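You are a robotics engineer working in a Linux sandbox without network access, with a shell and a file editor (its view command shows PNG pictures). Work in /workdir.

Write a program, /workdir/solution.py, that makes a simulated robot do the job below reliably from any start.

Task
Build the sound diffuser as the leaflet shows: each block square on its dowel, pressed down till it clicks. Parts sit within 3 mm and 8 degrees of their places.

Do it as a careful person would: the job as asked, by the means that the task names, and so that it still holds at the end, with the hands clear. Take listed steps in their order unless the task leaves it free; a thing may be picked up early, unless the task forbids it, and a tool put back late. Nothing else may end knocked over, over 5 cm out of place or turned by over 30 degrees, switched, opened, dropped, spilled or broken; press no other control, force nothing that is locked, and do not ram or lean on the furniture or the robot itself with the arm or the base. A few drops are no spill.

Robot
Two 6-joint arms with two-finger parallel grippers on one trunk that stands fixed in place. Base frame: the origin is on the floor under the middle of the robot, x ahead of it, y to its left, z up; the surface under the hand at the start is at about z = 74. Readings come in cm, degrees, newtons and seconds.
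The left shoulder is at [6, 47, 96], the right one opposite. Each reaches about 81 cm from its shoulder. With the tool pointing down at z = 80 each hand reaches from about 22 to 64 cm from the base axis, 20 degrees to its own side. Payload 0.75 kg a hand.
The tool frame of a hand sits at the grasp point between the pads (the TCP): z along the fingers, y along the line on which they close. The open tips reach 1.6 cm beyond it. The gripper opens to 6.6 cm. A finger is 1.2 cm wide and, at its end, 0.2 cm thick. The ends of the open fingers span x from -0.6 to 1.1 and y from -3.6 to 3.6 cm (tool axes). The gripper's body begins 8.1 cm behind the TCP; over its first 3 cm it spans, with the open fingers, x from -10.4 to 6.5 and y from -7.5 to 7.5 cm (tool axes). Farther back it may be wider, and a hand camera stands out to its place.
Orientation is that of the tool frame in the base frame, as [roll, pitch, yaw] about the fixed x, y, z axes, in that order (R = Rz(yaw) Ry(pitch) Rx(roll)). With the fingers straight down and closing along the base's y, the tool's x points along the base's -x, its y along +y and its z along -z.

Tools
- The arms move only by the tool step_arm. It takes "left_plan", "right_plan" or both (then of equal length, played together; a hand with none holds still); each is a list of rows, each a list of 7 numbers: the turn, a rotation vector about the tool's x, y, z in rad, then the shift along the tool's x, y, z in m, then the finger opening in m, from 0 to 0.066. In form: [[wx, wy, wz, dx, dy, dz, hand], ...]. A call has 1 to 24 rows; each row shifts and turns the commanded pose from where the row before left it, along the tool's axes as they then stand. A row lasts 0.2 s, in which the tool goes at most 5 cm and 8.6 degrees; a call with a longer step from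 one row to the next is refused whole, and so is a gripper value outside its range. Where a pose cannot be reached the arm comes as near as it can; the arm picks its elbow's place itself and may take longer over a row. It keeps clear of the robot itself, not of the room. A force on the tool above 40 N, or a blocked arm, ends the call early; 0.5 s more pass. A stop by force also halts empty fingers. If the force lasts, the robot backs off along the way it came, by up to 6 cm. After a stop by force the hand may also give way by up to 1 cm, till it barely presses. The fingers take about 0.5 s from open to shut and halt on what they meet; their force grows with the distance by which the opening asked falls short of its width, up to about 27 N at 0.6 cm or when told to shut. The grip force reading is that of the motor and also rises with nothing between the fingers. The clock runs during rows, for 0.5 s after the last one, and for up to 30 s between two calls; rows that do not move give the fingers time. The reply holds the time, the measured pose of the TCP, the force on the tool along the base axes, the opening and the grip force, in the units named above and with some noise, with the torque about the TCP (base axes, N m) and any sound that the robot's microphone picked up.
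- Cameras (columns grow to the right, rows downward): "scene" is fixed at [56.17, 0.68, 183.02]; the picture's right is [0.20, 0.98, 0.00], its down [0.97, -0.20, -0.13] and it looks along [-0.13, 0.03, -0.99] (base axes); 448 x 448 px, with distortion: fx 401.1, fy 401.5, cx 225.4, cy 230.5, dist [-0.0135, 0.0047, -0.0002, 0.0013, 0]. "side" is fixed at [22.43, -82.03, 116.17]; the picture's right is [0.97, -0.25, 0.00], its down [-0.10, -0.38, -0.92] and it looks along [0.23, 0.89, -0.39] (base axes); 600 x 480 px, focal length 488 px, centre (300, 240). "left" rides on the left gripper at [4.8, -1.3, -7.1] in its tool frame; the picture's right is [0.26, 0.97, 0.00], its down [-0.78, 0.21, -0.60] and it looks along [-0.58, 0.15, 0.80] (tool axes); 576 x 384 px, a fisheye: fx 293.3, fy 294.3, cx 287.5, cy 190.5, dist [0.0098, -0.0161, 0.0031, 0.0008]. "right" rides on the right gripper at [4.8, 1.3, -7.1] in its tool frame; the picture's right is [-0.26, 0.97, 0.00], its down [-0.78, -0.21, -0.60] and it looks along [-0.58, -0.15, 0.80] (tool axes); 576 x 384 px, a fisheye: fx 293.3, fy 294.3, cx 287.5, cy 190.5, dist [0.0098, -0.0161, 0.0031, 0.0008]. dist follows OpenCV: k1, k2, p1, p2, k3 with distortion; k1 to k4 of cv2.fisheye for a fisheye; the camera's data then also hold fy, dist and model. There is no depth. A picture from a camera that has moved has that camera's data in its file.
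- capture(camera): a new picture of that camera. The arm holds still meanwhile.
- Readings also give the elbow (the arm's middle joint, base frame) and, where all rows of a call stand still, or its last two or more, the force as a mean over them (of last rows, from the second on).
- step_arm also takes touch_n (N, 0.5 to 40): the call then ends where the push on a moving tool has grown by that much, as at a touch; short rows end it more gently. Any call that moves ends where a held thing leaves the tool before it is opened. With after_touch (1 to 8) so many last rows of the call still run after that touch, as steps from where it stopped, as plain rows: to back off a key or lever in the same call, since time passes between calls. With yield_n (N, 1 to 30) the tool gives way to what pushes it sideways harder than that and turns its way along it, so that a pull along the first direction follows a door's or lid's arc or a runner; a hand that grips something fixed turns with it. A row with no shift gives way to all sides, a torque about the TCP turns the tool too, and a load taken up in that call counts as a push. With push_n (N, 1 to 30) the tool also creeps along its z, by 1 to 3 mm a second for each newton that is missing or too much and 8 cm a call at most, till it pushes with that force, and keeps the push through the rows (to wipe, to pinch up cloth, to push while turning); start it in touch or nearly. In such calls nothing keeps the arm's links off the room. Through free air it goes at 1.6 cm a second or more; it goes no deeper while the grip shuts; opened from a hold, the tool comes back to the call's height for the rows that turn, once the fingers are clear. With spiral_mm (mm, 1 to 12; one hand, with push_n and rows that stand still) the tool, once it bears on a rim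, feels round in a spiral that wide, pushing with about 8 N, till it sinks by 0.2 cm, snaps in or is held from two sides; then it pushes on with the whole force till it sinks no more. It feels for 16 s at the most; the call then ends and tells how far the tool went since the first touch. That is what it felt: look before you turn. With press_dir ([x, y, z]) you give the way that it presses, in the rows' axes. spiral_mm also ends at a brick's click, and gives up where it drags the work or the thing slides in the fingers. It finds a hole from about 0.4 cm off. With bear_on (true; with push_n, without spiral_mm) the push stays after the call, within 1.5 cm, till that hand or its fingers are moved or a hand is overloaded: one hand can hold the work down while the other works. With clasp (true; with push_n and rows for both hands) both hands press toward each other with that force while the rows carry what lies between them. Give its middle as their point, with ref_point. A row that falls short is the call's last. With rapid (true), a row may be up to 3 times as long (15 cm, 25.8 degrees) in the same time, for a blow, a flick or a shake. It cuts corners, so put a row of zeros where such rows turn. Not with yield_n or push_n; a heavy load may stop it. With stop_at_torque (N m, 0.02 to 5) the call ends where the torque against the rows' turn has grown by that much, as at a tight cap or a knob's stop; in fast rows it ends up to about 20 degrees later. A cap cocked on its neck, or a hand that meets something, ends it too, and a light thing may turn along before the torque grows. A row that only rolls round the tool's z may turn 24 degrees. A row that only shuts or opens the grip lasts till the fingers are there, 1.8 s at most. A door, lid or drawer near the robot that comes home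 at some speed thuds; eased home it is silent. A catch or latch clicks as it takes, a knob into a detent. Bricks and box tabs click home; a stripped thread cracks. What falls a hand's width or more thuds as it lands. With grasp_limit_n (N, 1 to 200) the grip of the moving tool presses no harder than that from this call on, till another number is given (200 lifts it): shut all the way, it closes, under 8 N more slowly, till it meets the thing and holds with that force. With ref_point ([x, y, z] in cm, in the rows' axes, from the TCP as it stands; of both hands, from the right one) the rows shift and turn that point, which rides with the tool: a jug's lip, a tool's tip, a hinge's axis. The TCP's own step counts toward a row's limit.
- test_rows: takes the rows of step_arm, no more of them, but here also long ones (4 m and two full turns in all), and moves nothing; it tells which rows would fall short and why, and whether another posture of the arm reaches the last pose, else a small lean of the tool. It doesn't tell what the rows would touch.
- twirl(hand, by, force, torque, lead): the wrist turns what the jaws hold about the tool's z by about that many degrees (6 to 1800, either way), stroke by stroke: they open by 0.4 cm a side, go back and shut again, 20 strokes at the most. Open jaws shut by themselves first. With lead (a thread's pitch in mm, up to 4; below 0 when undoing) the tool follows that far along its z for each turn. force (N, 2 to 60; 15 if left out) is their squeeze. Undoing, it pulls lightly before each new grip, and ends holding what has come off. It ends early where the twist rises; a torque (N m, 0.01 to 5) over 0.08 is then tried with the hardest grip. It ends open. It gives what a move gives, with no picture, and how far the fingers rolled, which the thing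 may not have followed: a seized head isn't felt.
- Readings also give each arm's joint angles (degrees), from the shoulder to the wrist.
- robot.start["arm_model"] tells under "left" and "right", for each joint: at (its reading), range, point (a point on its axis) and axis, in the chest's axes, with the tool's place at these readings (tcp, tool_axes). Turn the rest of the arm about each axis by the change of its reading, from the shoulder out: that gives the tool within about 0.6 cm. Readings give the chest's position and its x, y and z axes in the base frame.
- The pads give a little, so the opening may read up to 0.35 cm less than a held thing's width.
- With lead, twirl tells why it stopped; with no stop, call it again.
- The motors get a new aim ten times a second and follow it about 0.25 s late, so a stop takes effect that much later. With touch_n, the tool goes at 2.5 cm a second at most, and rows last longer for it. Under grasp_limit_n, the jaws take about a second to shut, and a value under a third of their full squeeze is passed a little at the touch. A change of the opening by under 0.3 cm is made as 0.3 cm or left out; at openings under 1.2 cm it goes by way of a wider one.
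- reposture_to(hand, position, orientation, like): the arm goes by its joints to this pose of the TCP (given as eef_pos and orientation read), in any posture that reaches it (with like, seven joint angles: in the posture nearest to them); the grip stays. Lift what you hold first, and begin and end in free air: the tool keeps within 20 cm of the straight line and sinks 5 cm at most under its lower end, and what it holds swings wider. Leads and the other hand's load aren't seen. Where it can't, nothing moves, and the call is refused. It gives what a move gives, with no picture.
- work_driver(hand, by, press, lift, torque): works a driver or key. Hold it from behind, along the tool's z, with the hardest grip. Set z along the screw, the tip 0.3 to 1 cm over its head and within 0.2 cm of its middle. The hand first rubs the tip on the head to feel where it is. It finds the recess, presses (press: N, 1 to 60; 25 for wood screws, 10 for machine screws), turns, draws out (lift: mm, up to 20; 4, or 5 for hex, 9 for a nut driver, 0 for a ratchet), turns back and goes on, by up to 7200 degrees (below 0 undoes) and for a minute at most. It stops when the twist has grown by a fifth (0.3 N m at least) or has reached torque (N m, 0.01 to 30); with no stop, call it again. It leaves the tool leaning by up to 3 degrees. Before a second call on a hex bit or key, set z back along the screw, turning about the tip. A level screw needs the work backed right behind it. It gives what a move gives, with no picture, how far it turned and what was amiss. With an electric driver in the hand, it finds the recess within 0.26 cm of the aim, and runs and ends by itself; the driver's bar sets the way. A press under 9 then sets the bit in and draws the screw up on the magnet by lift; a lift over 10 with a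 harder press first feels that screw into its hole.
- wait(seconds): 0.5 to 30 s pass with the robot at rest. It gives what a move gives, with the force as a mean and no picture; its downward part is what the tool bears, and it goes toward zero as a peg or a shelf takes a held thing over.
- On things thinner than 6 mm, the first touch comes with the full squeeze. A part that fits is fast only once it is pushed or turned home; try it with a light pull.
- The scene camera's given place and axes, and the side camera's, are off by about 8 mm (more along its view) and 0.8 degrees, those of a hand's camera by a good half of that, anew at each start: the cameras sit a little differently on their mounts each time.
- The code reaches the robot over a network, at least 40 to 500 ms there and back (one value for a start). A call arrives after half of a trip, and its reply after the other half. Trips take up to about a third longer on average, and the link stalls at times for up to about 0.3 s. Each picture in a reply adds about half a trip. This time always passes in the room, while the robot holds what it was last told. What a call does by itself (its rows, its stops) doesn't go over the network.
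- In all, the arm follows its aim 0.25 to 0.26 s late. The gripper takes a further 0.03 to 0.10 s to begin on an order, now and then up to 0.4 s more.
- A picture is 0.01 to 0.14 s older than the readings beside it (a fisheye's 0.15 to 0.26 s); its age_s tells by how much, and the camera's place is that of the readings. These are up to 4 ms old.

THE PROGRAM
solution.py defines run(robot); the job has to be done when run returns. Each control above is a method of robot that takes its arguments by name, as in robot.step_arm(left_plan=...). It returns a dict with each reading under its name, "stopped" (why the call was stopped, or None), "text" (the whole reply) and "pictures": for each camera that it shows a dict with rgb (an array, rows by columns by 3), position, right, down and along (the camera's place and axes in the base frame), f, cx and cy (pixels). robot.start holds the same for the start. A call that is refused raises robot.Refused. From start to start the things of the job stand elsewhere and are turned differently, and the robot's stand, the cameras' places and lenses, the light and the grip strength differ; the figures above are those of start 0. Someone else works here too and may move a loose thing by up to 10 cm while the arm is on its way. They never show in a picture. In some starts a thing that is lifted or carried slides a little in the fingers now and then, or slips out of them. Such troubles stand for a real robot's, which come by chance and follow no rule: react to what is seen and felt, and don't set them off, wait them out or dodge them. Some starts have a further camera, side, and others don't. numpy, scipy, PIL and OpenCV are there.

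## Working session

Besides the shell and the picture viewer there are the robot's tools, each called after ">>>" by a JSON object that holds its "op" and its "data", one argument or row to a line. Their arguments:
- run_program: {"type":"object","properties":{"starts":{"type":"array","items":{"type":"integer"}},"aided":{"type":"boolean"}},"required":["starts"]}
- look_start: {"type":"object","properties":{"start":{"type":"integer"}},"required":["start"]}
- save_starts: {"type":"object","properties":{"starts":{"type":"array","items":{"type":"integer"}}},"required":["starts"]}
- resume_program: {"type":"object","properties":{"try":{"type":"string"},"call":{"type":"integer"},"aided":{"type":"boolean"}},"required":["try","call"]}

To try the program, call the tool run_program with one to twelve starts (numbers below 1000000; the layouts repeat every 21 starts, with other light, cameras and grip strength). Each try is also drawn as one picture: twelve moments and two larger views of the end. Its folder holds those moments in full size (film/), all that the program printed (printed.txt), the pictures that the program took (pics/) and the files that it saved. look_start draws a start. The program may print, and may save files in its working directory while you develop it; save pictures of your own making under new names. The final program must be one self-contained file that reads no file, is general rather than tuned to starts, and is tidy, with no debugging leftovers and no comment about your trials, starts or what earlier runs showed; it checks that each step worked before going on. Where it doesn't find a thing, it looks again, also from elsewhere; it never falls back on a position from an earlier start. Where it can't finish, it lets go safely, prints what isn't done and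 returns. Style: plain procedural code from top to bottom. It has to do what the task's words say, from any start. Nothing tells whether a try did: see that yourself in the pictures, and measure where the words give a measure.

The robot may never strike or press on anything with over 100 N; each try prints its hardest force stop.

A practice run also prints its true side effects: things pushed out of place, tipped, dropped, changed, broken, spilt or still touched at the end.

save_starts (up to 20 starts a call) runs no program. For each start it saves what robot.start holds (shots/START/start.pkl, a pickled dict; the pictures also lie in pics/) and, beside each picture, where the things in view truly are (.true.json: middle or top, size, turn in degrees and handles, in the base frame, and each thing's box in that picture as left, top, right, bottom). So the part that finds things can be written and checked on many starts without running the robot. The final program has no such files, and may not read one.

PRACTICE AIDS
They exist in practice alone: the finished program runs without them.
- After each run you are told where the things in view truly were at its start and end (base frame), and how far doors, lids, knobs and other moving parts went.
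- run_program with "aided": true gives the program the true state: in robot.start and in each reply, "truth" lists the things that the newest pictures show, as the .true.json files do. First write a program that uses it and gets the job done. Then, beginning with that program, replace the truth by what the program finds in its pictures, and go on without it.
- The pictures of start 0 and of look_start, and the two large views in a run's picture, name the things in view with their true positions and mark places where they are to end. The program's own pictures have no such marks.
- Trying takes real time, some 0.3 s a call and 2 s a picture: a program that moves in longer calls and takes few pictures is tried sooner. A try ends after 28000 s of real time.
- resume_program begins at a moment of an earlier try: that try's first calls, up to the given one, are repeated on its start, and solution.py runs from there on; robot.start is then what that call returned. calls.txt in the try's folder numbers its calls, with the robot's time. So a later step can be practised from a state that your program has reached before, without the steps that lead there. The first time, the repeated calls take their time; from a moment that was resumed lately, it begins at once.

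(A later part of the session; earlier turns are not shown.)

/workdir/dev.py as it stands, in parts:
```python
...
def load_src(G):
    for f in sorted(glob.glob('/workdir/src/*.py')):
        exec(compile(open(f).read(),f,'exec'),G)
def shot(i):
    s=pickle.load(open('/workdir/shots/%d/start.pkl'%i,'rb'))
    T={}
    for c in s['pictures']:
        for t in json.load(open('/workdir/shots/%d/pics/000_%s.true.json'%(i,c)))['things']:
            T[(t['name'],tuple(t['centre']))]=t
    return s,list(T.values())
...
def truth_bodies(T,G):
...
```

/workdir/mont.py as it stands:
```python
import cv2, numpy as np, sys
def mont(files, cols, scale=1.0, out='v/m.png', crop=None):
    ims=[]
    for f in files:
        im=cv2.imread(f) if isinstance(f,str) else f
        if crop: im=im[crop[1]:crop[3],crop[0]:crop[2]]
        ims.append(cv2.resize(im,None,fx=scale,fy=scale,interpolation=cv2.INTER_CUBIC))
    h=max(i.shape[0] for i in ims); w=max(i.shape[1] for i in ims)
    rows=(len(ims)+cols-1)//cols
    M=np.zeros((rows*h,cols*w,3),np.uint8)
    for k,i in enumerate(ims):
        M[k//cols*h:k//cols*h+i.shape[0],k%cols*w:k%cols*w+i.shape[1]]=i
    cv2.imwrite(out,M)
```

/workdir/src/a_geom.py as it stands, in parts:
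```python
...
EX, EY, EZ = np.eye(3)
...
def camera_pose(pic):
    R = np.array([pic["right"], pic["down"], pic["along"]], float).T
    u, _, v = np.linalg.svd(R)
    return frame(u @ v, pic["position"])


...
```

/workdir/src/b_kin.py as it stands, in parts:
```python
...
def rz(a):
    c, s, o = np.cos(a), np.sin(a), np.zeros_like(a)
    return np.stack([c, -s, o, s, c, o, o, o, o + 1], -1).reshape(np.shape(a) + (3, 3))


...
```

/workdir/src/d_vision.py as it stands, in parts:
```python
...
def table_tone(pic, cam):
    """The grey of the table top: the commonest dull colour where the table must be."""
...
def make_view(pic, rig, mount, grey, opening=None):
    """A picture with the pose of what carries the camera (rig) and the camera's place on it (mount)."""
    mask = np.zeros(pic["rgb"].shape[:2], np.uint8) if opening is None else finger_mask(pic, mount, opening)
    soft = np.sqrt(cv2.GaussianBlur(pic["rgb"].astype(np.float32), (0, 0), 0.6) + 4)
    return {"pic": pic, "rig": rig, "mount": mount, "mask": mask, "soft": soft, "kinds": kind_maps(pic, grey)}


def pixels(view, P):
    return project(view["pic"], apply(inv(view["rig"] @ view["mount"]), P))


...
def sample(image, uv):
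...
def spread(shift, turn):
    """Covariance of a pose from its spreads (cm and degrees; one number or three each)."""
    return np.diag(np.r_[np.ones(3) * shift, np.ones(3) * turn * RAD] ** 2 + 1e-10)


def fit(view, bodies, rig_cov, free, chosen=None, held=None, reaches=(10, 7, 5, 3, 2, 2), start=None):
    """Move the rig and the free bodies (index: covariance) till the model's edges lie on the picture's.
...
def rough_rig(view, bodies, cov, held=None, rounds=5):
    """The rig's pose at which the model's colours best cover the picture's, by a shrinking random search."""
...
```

```bash
cd /workdir; cat runs/006*/out.txt | sed 's/  */ /g'
```

```text
far [ 0.2 -0.8 1.1 0.1 -0.2 0.3]
down [-0.3 -0.5 0.7 -0.3 0. -0.2]
step 0 [ 0.5 0.9 -0.5 0.1 -0.2 0.1] fix [-0.4 0.1 -0.5 0.3 0.4 -0.2] rest [-0.2 -0.2 -0.2 0.3 0.4 -0.2]
step 1 [ 0.4 -0.2 -1.8 0. -0. -0.3] fix [-0.1 0.8 -1.5 0.1 0.1 0.1] rest [-0.3 0.8 -1.2 0.2 0.1 0.1]
step 2 [-0.7 0.1 -0.5 -0. 0.1 -0.2] fix [ 1. 0.2 1.2 -0. -0.4 0.1] rest [ 1.3 -0.1 2.6 -0. -0.5 0.3]
step 3 [ 0.7 -0.1 4. -0.4 -0.4 0.6] fix [-0.9 -0.1 -0.4 0.1 0.4 -0.6] rest [-0.8 -0.4 -0.3 0.1 0.3 -0.6]
step 4 [-0.7 -1.2 -3.9 -0. 0.3 0.5] fix [-0.7 1.6 -1.1 0.3 0.2 -0.4] rest [-0.4 1.8 -0.7 0.3 0.1 -0.4]
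step 5 [ 0.4 -0.7 1.1 -0.1 -0.3 0.4] fix [-1.2 -0.6 2.1 -0.1 0.3 -0.6] rest [-1.1 -0.6 2.1 -0.1 0.3 -0.6]
step 6 [ 1. -0.7 1.3 -0.2 -0.2 0. ] fix [ 0.1 0.1 -1.2 -0.2 -0.2 0.2] rest [-0. 0.4 -1.5 -0.1 -0.1 0.2]
up [ 1.9 0.3 -2.1 -0.1 -0.5 0.2]
far [-1.3 0.2 1.4 0.1 0.5 0.2]
down [ 0.5 -1.3 -3.9 0.1 -0.3 -0.2]
step 0 [-0.4 0.3 2.8 0.1 0.1 0.5] fix [ 0.4 0.1 -3.5 0.1 0.2 -0.3] rest [ 0.2 0.6 -5.5 0.2 0.3 -0.4]
step 1 [-0.6 0.7 -4.8 0.4 0.1 -0.1] fix [-1.3 -1.1 3.3 -0.4 0. -0.3] rest [-1.2 -1.2 3.8 -0.5 -0.1 -0.4]
step 2 [ 0.6 -1. 4.8 -0.3 -0.2 -0.1] fix [ 0.7 0.7 -3.7 0.2 0. 0.1] rest [ 0.6 1.4 -5.8 0.4 0. 0.2]
step 3 [-0.5 0.2 0.2 -0. 0. -0.2] fix [ 0.4 -0.1 3.4 -0.2 -0.1 0.1] rest [ 0.5 -0.1 3.5 -0.2 -0.2 0.1]
step 4 [ 0.7 0.9 -2.3 0. 0.1 0.2] fix [ 0.2 0.7 -2.1 0.5 0.2 -0.4] rest [ 0.2 0.4 -1.8 0.5 0.1 -0.4]
step 5 [ 0.4 -0.3 4.3 -0.6 -0.5 0.6] fix [-0.8 -1.7 0.3 0.1 0.3 -0.4] rest [-0.7 -1.7 0.4 0.1 0.3 -0.4]
step 6 [-0.6 1.7 -8.4 0.7 0.4 -0.1] fix [ 0.2 0.9 0.1 -0.2 -0. 0.2] rest [ 0.2 0.7 1.2 -0.3 -0.1 0.3]
up [-1.5 0.8 6. -0.9 -0.7 0.1]
far [ 4.5 -6.1 -2.3 -0.1 -1.1 -2.7]
down [-0.4 0.1 0.6 -0.3 -0.2 -0.3]
step 0 [0.6 0.3 1.6 0.3 0. 0.4] fix [-1.1 -1.2 0.6 -0.3 0.1 -0.2] rest [-1.3 -1.1 -0.4 -0.3 0.1 -0.2]
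step 1 [ 0.2 1. -2.3 0.3 0.1 0.2] fix [-1.4 -1. 0.4 -0.2 -0. -0.5] rest [-1.4 -1.2 1.3 -0.3 -0.1 -0.6]
step 2 [ 0.1 -0.9 5. -0.4 -0.4 0. ] fix [ 1. 0.8 1.7 0.4 -0.2 0.3] rest [ 1.2 0.8 1.7 0.4 -0.2 0.3]
step 3 [ 0.7 0.7 -0.6 -0.1 0.5 0.5] fix [-1. 1.2 -4. 0.2 0.1 -0.2] rest [-1.1 1.2 -3.8 0.2 0.1 -0.2]
step 4 [ 0.2 -1.1 -2. 0.1 0.4 -0. ] fix [ 0.3 0.3 -0.4 0. 0. 0.2] rest [ 0.1 0.7 0.1 0. -0.1 0.3]
step 5 [-0.3 -0.9 3.5 -0.2 -0.2 -0. ] fix [ 0.2 -0.6 3.7 -0.4 -0.3 -0.1] rest [ 0.3 -0.9 3.6 -0.4 -0.3 -0.1]
step 6 [ 0. 1.6 -4.5 0.4 0.4 0.3] fix [ 0.8 -0. -2. -0.1 -0. 0.4] rest [ 0.8 -0.2 -0.6 -0.1 -0.1 0.3]
up [ 1.2 -0.1 -0.7 -0. -0.3 0.6]
far [-1.9 -0.8 2.8 0. 0.2 -0.5]
down [-0.3 -1.6 4.9 -0.6 -0.4 -0.3]
step 0 [ 1.3 1.3 0.3 0.2 -0.1 0.2] fix [-0.6 -0.8 -1.6 -0.2 -0. -0.1] rest [-0.8 -0.9 -1.9 -0.1 -0. -0.1]
step 1 [-0.3 -0.9 0.8 -0.2 0.2 0.2] fix [ 0.5 0.5 -0.1 0.2 -0.2 -0.4] rest [ 0.5 0.7 -0.4 0.2 -0.2 -0.3]
step 2 [ 0. 0.1 -0.9 -0.1 0.1 0.7] fix [ 0.1 1.4 0.1 0.5 0. -0.4] rest [ 0.3 1.2 0.3 0.5 -0. -0.5]
step 3 [ 0. -0.6 0.1 -0.1 -0. 0. ] fix [ 0.5 0. -1. -0.2 -0. 0. ] rest [ 0.5 0.2 -1.2 -0.2 -0. 0. ]
step 4 [-0.9 -0.6 -1.1 0.1 0.2 0.5] fix [ 0.1 -1. 1. -0.4 0. -0.5] rest [ 0.4 -1. 1.8 -0.5 -0.1 -0.4]
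step 5 [ 1.2 1. 0.9 0.2 -0.4 0.3] fix [-1. -0.8 -1.1 -0.1 0.3 -0.4] rest [-0.9 -0.9 -1. -0.1 0.3 -0.4]
step 6 [-0.2 0.6 -5.1 0.1 0.3 0.4] fix [-0.9 0.8 0.6 0.3 0.1 -0.3] rest [-0.5 0.7 1.1 0.4 -0. -0.4]
up [-0.7 0. 0.7 0.1 -0.4 0. ]
press 0.4 [ 0. 1.3 6.4 -0.2 -0.1 0.4] [-0.5, -0.8, 2.1] [0.07, 0.07, 0.01] [ 0. -0.9 -0.4 0.3 0.1 -0.4] None
press 0.8 [-0.1 1.8 2.3 -0.2 -0. 0.4] [0.7, -0.7, 1.7] [0.07, 0.09, 0.0] [-0.1 -0.9 -0.3 0.4 0.1 -0.5] None
press 1.2000000000000002 [-0.2 2.1 0.5 -0.2 -0. 0.4] [-3.7, 1.8, 13.1] [0.05, 0.23, -0.01] [-0.1 -1.2 -0.2 0.4 0.4 -0.6] None
press 1.6 [-0.1 2.1 0.4 -0.2 -0. 0.3] [-6.7, 4.1, 22.3] [0.14, 0.39, -0.07] [-0.1 -1.8 -0.2 0.4 1. -0.7] None
press 2.0 [ 0. 2.1 0.3 -0.2 -0.1 0.3] [-10.9, 6.3, 32.3] [0.2, 0.59, -0.02] [-0.1 -2.5 -0.1 0.3 1.5 -0.6] None
press 2.4000000000000004 [-0.3 3.6 0.7 0. 0. 0.2] [-0.3, 0.2, 1.1] [0.02, 0.11, -0.02] [-0.2 -3.2 0. 0.1 2.2 -0.6] stopped in row 3 (left hand): the force on the tool passed its limit at 44 N (the readings are from after the stop); the commanded pose is now the measured one
repo [0.2 1.1 0.4 0.1 0. 0.1]
dn [-5.3 2.1 0.1 0.8 1. 0.1]
push 10 [-5.2 2.1 0.1 0.6 1.1 -0.3] [-0.9, 1.8, 13.5] None ['clock: 167.2', "left joints allow a turn about the tool's z of: [210.0, -140.0]", 'stops so far: 1, the hardest at 44 N']
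push 20 [-5.2 2. 0. 0.5 1. -0.3] [-3.3, 4.5, 19.5] None ['clock: 170.1', "left joints allow a turn about the tool's z of: [210.0, -140.0]", 'stops so far: 1, the hardest at 44 N']
push 30 [-5.2 2.1 0.1 0.6 1. -0.3] [-3.3, 2.3, 8.9] stopped in row 5 (left hand): the force on the tool passed its limit at 45 N (the readings are from after the stop); the commanded pose is now the measured one ['clock: 171.8', "left joints allow a turn about the tool's z of: [200.0, -140.0]", 'stops so far: 2, the hardest at 45 N', 'stopped in row 5 (left hand): the force on the tool passed its limit at 45 N (the readings are from after the stop); the commanded pose is now the measured one']
after [-3.4 4.4 -8.3 0.9 1.1 -0.1]
repo [ -6.6 3.7 -18. 1.4 2.2 -0.2]
press 0.4 [ 1. 1.3 5.8 0.3 -0.1 -0.2] [-2.3, 1.4, 1.3] [0.01, 0.1, 0.02] [-0. 0.3 0.3 -0.8 0.3 0.7] None
press 0.8 [ 1.1 1.1 2.2 0.3 -0.1 -0.2] [-2.4, 1.0, 2.4] [0.01, 0.13, -0.05] [-0. 0.2 0.3 -0.7 0.4 0.6] None
press 1.2000000000000002 [ 2.1 0.8 2.1 0.2 -0.5 -0.1] [-5.5, 2.2, 8.9] [0.09, 0.21, -0.06] [ 0. -0.3 0.4 -1. 0.4 1. ] None
press 1.6 [ 2.9 0.3 1.9 0.1 -0.8 -0.2] [-10.7, 3.5, 14.5] [0.1, 0.33, -0.01] [ 0. -0.8 0.4 -0.9 0.5 0.8] None
press 2.0 [ 4. 0.1 1.8 -0. -1.1 -0.2] [-14.5, 5.1, 21.0] [0.09, 0.39, -0.03] [-0. -1.2 0.5 -0.9 0.7 0.8] None
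press 2.4000000000000004 [ 5.2 -0.1 1.6 -0.1 -1.4 -0.2] [-17.2, 5.2, 24.6] [0.15, 0.44, -0.07] [-0. -1.7 0.5 -0.7 0.7 0.6] None
press 2.8000000000000003 [ 6.3 -0.7 1.7 -0.2 -1.8 -0.3] [-19.6, 6.9, 29.1] [0.15, 0.53, -0.02] [ 0. -2.2 0.6 -1. 0.7 0.9] None
press 3.2 [ 7.2 -0.9 2.2 -0.4 -2.1 -0.3] [-1.5, -0.1, 4.1] [0.03, 0.14, -0.04] [-0.1 -2.8 0.7 -0.5 0.9 0.4] stopped in row 3 (left hand): the force on the tool passed its limit at 40 N (the readings are from after the stop); the commanded pose is now the measured one
repo [-1. 0.2 -1. 0.1 0.4 -0.3]
dn [ 0.8 -1.2 6.6 -0.3 -0.1 -0.1]
push 10 [ 3.3 -1.9 2.1 -0.6 -0.8 -0. ] [-8.7, 2.6, 9.7] None ['clock: 200.9', "left joints allow a turn about the tool's z of: [160.0, -190.0]", 'stops so far: 3, the hardest at 45 N']
push 20 [ 5.6 -2.4 2. -0.7 -1.2 -0. ] [-14.4, 4.5, 21.0] None ['clock: 203.8', "left joints allow a turn about the tool's z of: [160.0, -190.0]", 'stops so far: 3, the hardest at 45 N']
push 30 [ 9. -3.5 2.2 -1.1 -2.2 -0.1] [-3.4, 2.0, 6.5] stopped in row 7 (left hand): the force on the tool passed its limit at 40 N (the readings are from after the stop); the commanded pose is now the measured one ['clock: 206.0', "left joints allow a turn about the tool's z of: [160.0, -190.0]", 'stops so far: 4, the hardest at 45 N', 'stopped in row 7 (left hand): the force on the tool passed its limit at 40 N (the readings are from after the stop); the commanded pose is now the measured one']
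after [ -6. 1.4 -25.7 -0.2 0.6 -0.2]
repo [ -8. 3. -25.6 0.9 2.8 -0.1]
```

```bash
cd /workdir
cat > t4.py <<'E'
from dev import *
L=pickle.load(open('runs/006_start2/log.pkl','rb'))
L=[l for l in L if l['h']=='left']
for j in (0,1,2,3,4):
    print('joint',j,' (dqc,dq,q-qc)')
    s=''
    for a,b in list(zip(L,L[1:]))[24:48]:
        s+='%s(%.2f %.2f|%.2f) '%(b['tag'][0],np.degrees(b['qc'][j]-a['qc'][j]),np.degrees(b['q'][j]-a['q'][j]),np.degrees(b['q'][j]-b['qc'][j]))
    print(s)
E
python3 t4.py
```

```text
joint 0  (dqc,dq,q-qc)
d(-0.07 0.07|0.04) s(-0.17 0.00|0.22) f(-0.07 -0.15|0.13) r(0.00 -0.04|0.09) s(0.46 0.22|-0.15) f(-0.16 0.02|0.04) r(0.00 -0.00|0.04) s(-0.24 -0.12|0.16) f(0.06 -0.03|0.06) r(0.00 -0.01|0.06) s(-0.12 -0.02|0.16) f(-0.00 -0.02|0.14) r(0.00 0.01|0.15) s(0.31 -0.02|-0.18) f(0.09 0.03|-0.24) r(0.00 0.04|-0.20) s(0.44 0.46|-0.18) f(-0.27 0.00|0.09) r(0.00 -0.01|0.08) s(-0.32 -0.30|0.10) f(0.18 -0.03|-0.11) r(0.00 0.02|-0.09) u(0.17 0.12|-0.14) f(-15.21 -14.90|0.17) 
joint 1  (dqc,dq,q-qc)
d(-0.09 0.28|0.19) s(0.98 1.16|0.36) f(-2.27 0.08|2.71) r(0.00 -0.11|2.60) s(-0.33 -0.04|2.89) f(-0.18 -0.82|2.25) r(0.00 -0.13|2.12) s(4.10 1.99|0.02) f(0.14 0.59|0.47) r(0.00 -0.02|0.45) s(0.30 -0.06|0.10) f(0.37 0.22|-0.06) r(0.00 -0.05|-0.11) s(-2.32 0.09|2.31) f(-0.27 -0.07|2.51) r(0.00 0.02|2.53) s(3.14 0.65|0.03) f(0.38 0.74|0.39) r(0.00 0.03|0.42) s(-3.40 -0.78|3.04) f(-0.55 -0.80|2.78) r(0.00 -0.09|2.69) u(6.16 0.16|-3.31) f(-10.48 -4.43|2.74) 
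joint 2  (dqc,dq,q-qc)
d(9.14 8.44|-0.94) s(-2.64 -2.72|-1.02) f(1.76 1.01|-1.76) r(0.00 0.55|-1.21) s(1.06 1.03|-1.24) f(-1.36 0.08|0.20) r(0.00 0.20|0.41) s(-2.45 -3.24|-0.39) f(1.43 0.41|-1.41) r(0.00 0.44|-0.97) s(-1.11 -0.02|0.12) f(-0.69 -1.00|-0.19) r(0.00 0.12|-0.08) s(2.14 1.06|-1.16) f(0.12 0.08|-1.20) r(0.00 -0.05|-1.25) s(-3.11 -2.12|-0.26) f(-0.10 -0.99|-1.16) r(0.00 -0.07|-1.23) s(3.47 3.09|-1.61) f(-1.23 0.09|-0.29) r(0.00 0.01|-0.29) u(-23.33 -16.36|6.68) f(20.37 12.44|-1.24) 
joint 3  (dqc,dq,q-qc)
d(-2.15 -2.56|0.11) s(1.09 0.72|-0.26) f(-0.50 0.09|0.32) r(0.00 0.01|0.33) s(-0.32 -0.68|-0.03) f(0.69 0.51|-0.22) r(0.00 -0.06|-0.28) s(0.07 0.31|-0.03) f(-0.64 -0.36|0.25) r(0.00 -0.18|0.07) s(1.09 0.79|-0.23) f(0.02 0.09|-0.15) r(0.00 -0.11|-0.27) s(-1.33 -0.77|0.29) f(0.10 0.07|0.26) r(0.00 -0.10|0.16) s(-0.62 -0.80|-0.03) f(0.78 0.80|-0.00) r(0.00 0.01|0.01) s(-0.76 -0.41|0.36) f(0.54 0.07|-0.11) r(0.00 -0.05|-0.16) u(2.89 2.57|-0.48) f(59.67 59.56|-0.59) 
joint 4  (dqc,dq,q-qc)
d(-7.44 -8.05|0.38) s(1.93 2.43|0.88) f(-1.50 -1.29|1.09) r(0.00 -0.37|0.72) s(0.64 0.23|0.32) f(0.27 -0.07|-0.02) r(0.00 -0.20|-0.22) s(2.20 2.66|0.24) f(-0.76 -0.26|0.74) r(0.00 -0.24|0.50) s(-0.47 -0.60|0.37) f(0.87 0.64|0.15) r(0.00 -0.10|0.05) s(-1.49 -0.85|0.68) f(-0.03 0.01|0.72) r(0.00 -0.00|0.72) s(2.12 1.62|0.22) f(0.01 0.50|0.70) r(0.00 0.03|0.74) s(-1.75 -1.45|1.04) f(0.66 -0.08|0.30) r(0.00 0.00|0.30) u(16.58 13.10|-3.18) f(-9.04 -5.32|0.54) 
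```

```bash
cd /workdir; cat > t4.py <<'E'
from dev import *
load_src(globals())
from scipy.optimize import least_squares
def calib(i,cam):
    s,T=shot(i);p=s['pictures'][cam];C=camera_pose(p);B=truth_bodies(T,globals())
    v=make_view(p,C,np.eye(4),table_tone(p,C));cov=spread(1,.9)
    Cv,sup=fit(v,B,cov,{},start=rough_rig(v,B,cov));return v,sup
for i,cam,uv in ((15,'scene',(np.array([(392,76),(1180,440),(697,1262),(86,718)])+.5)/5-.5+[200,30]),(0,'side',(np.array([(1068,277),(1398,366),(1134,765),(900,552)])+.5)/2.5-.5),(8,'scene',(np.array([(251,974),(712,950),(684,1233),(287,1256)])-[0,966]+.5)/2.155-.5)):
    v,sup=calib(i,cam)
    def corners(x):
        R=rz(x[2]);up=np.array([np.sin(x[5]),0,np.cos(x[5])])*x[4];w=EY*x[3]/2
        return np.array([up+w,up-w,-w,w])@R.T+[x[0],x[1],74.1]
    r=least_squares(lambda x:(pixels(v,corners(x))-uv).ravel(),[63,0,0,40,28,.6]);print(i,r.x,np.degrees(r.x[5]),r.fun,sup.sum(0))
ims=[]
for i in (0,2,3,10,13,15,16,19):
    v,sup=calib(i,'scene')
    X,Y=np.meshgrid(np.arange(95,5,-.3),np.arange(70,-65,-.3),indexing='ij')
    im=np.ascontiguousarray(sample(v['pic']['rgb'],pixels(v,np.stack([X,Y,X*0+74],-1)))[...,::-1])
    for x in range(10,95,10):
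        for y in range(-60,70,10): cv2.circle(im,(int((70-y)/.3),int((95-x)/.3)),2 if (x,y)==(50,0) else 1,(0,0,255),-1)
    ims.append(im)
mont(ims,4,1,'v/a.png')
E
python3 t4.py
```

```text
15 [65.23  7.96  0.03 42.46 30.23  0.52] 29.880344012204446 [-0.02 -0.46  0.06  0.38 -0.03 -0.31 -0.01  0.35] [545. 461.]
0 [66.06  2.86  0.01 42.63 30.37  0.53] 30.186790938682226 [-0.65 -0.39  0.48  0.32 -0.45 -0.42  0.59  0.51] [471. 451.]
8 [65.74  7.11 -0.01 44.21 28.94  0.67] 38.279114438582084 [-1.43 -0.5  -0.99  0.63  1.22  0.61  1.6  -0.75] [362. 278.]
```

View /workdir/v/a.png

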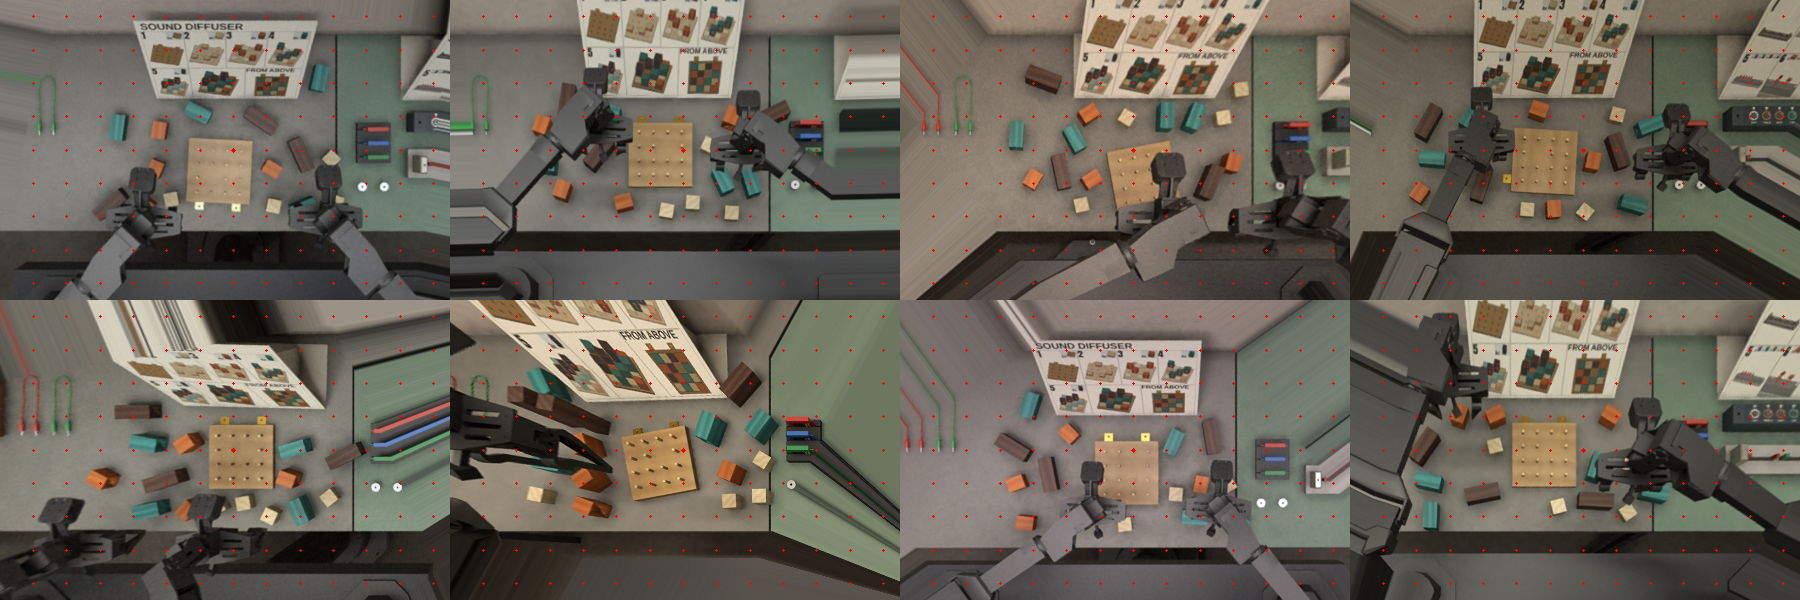

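```bash
cd /workdir; ls; cat build.py; wc -l src/*.py; cat src/a_geom.py src/b_kin.py
```

```text
armerr.pkl
build.py
dev.py
e2.py
e3.py
ebase.py
mont.py
pics
runs
shots
solution.py
src
start0
t1.py
t2.py
t3.py
t4.py
v
import sys,glob
parts=[open(f).read() for f in sorted(glob.glob('/workdir/src/*.py'))]
for f in sys.argv[1:]: parts.append('\n\n'+open(f).read())
open('/workdir/solution.py','w').write(''.join(parts))
   95 src/a_geom.py
   86 src/b_kin.py
   57 src/c_model.py
  331 src/d_vision.py
  569 total
import numpy as np
import cv2
from scipy.spatial.transform import Rotation

# ---------------------------------------------------------------- geometry (cm, radians)

EX, EY, EZ = np.eye(3)
RAD = np.pi / 180


def rot(w):
    return cv2.Rodrigues(np.asarray(w, float))[0]


def rotvec(R):
    return Rotation.from_matrix(R).as_rotvec()


def frame(R=None, p=(0, 0, 0)):
    T = np.eye(4)
    if R is not None:
        T[:3, :3] = R
    T[:3, 3] = p
    return T


def inv(T):
    return frame(T[:3, :3].T, -T[:3, :3].T @ T[:3, 3])


def apply(T, P):
    return np.asarray(P) @ T[:3, :3].T + T[:3, 3]


def shifted(T, d):
    return frame(T[:3, :3], T[:3, 3] + d)


def nudged(T, d):
    """T shifted by d[:3] and turned by d[3:] about its own origin, both along the outer axes."""
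    return frame(rot(d[3:]) @ T[:3, :3], T[:3, 3] + d[:3])


def gap(A, B):
    """The nudge that takes A to B."""
    return np.r_[B[:3, 3] - A[:3, 3], rotvec(B[:3, :3] @ A[:3, :3].T)]


def unit(v):
    return v / (np.linalg.norm(v, axis=-1, keepdims=True) + 1e-12)


def wrap(a, period=2 * np.pi):
    return (a + period / 2) % period - period / 2


def camera_pose(pic):
    R = np.array([pic["right"], pic["down"], pic["along"]], float).T
    u, _, v = np.linalg.svd(R)
    return frame(u @ v, pic["position"])


def project(pic, P):
    """Pixels of points that are given in the camera's frame."""
    x, y, z = P[..., 0], P[..., 1], P[..., 2]
    k = pic.get("dist", np.zeros(5))
    if pic.get("model") == "fisheye":
        r = np.hypot(x, y) + 1e-12
        t = np.arctan2(r, z)
        t2 = np.minimum(t * t, 2.5)
        s = t * (1 + t2 * (k[0] + t2 * (k[1] + t2 * (k[2] + t2 * k[3])))) / r
        u, v = x * s, y * s
    else:
        z = np.maximum(z, 1e-3)
        x, y = x / z, y / z
        r2 = np.minimum(x * x + y * y, 2.0)
        s = 1 + r2 * (k[0] + r2 * (k[1] + r2 * k[4]))
        u = x * s + 2 * k[2] * x * y + k[3] * (r2 + 2 * x * x)
        v = y * s + 2 * k[3] * x * y + k[2] * (r2 + 2 * y * y)
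    return np.stack([pic["f"] * u + pic["cx"], pic.get("fy", pic["f"]) * v + pic["cy"]], -1)


def rays(pic, uv):
    """Unit rays in the camera's frame through these pixels."""
    c = np.array([pic["cx"], pic["cy"]])
    f = np.array([pic["f"], pic.get("fy", pic["f"])])
    m = (uv - c) / f
    for _ in range(5):
        if pic.get("model") == "fisheye":
            t = np.linalg.norm(m, axis=-1, keepdims=True) + 1e-12
            d = np.concatenate([m / t * np.sin(t), np.cos(t)], -1)
        else:
            d = unit(np.concatenate([m, np.ones_like(m[..., :1])], -1))
        m = m + (uv - project(pic, d)) / f
    return d


# ---------------------------------------------------------------- arm kinematics

HANDS = ("left", "right")
ARMS = {}


def rz(a):
    c, s, o = np.cos(a), np.sin(a), np.zeros_like(a)
    return np.stack([c, -s, o, s, c, o, o, o, o + 1], -1).reshape(np.shape(a) + (3, 3))


def ry(a):
    c, s, o = np.cos(a), np.sin(a), np.zeros_like(a)
    return np.stack([c, o, s, o, o + 1, o, -s, o, c], -1).reshape(np.shape(a) + (3, 3))


def frames(R, p):
    T = np.zeros(np.broadcast_shapes(np.shape(R)[:-2], np.shape(p)[:-1]) + (4, 4))
    T[..., :3, :3], T[..., :3, 3], T[..., 3, 3] = R, p, 1
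    return T


def learn_arm(start, hand):
    m = start["arm_model"][hand]
    p = np.array(m["point"], float)
    upper = p[3] - p[1]
    moving = [0, 1, 3, 4, 5, 6]
    return {
        "name": hand,
        "sign": np.sign(m["axis"][0][2]),
        "shoulder": p[1] + start["chest position"],
        "upper": np.linalg.norm(upper),
        "crook": np.arctan2(np.hypot(*upper[:2]), upper[2]) - m["at"][1] * RAD,
        "fore": np.linalg.norm(p[5] - p[3]),
        "hand": np.linalg.norm(np.array(m["tcp"]) - p[5]),
        "range": np.array(m["range"], float)[moving] * RAD,
    }


def links(arm, q):
    """Elbow, wrist and tool frame for joint angles q (any number of sets)."""
    q = np.asarray(q, float)
    s = arm["sign"]
    base = rz(s * q[..., 0])
    elbow = arm["shoulder"] + arm["upper"] * (base @ ry(q[..., 1] + arm["crook"]))[..., 2]
    fore = base @ ry(q[..., 1] + q[..., 2])
    wrist = elbow + arm["fore"] * fore[..., 2]
    R = fore @ rz(s * q[..., 3]) @ ry(q[..., 4]) @ rz(s * q[..., 5])
    return elbow, wrist, frames(R, wrist + arm["hand"] * R[..., 2])


def forward(arm, q):
    return links(arm, q)[2]


def inverse(arm, T):
    """Joint angles for tool frames T (elbow up, wrist bent down), and whether they are comfortable."""
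    s, a, b = arm["sign"], arm["upper"], arm["fore"]
    w = T[..., :3, 3] - arm["hand"] * T[..., :3, 2] - arm["shoulder"]
    d = np.linalg.norm(w, axis=-1)
    dd = np.clip(d, 5, a + b - 0.01)
    aim = np.arctan2(np.hypot(w[..., 0], w[..., 1]), w[..., 2])
    up = aim - np.arccos((a * a + dd * dd - b * b) / (2 * a * dd))
    fore = aim + np.arccos((b * b + dd * dd - a * a) / (2 * b * dd))
    swing = np.arctan2(w[..., 1], w[..., 0])
    M = np.swapaxes(rz(swing) @ ry(fore), -1, -2) @ T[..., :3, :3]
    q = np.stack([s * swing, up - arm["crook"], fore - up + arm["crook"],
                  s * np.arctan2(M[..., 1, 2], M[..., 0, 2]),
                  np.arccos(np.clip(M[..., 2, 2], -1, 1)),
                  s * np.arctan2(M[..., 2, 1], -M[..., 2, 0])], -1)
    room = np.minimum(q - arm["range"][:, 0], arm["range"][:, 1] - q)
    room = np.minimum(room.min(-1), np.minimum(q[..., 4] - 8 * RAD, (a + b - d - 0.25) * 12 * RAD))
    return q, room


def read_pose(reply, hand):
    R = Rotation.from_euler("xyz", reply[hand + "_orientation"], degrees=True).as_matrix()
    return frame(R, reply[hand + "_eef_pos"])


def pointing(p, heading=0.0, tilt=0.0, roll=0.0):
    """Tool frame at p whose fingers lean from straight down toward the heading; the camera trails them."""
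    return frames(rz(np.asarray(heading, float)) @ ry(np.pi - np.asarray(tilt, float))
                  @ rz(np.asarray(roll, float)), p)
```

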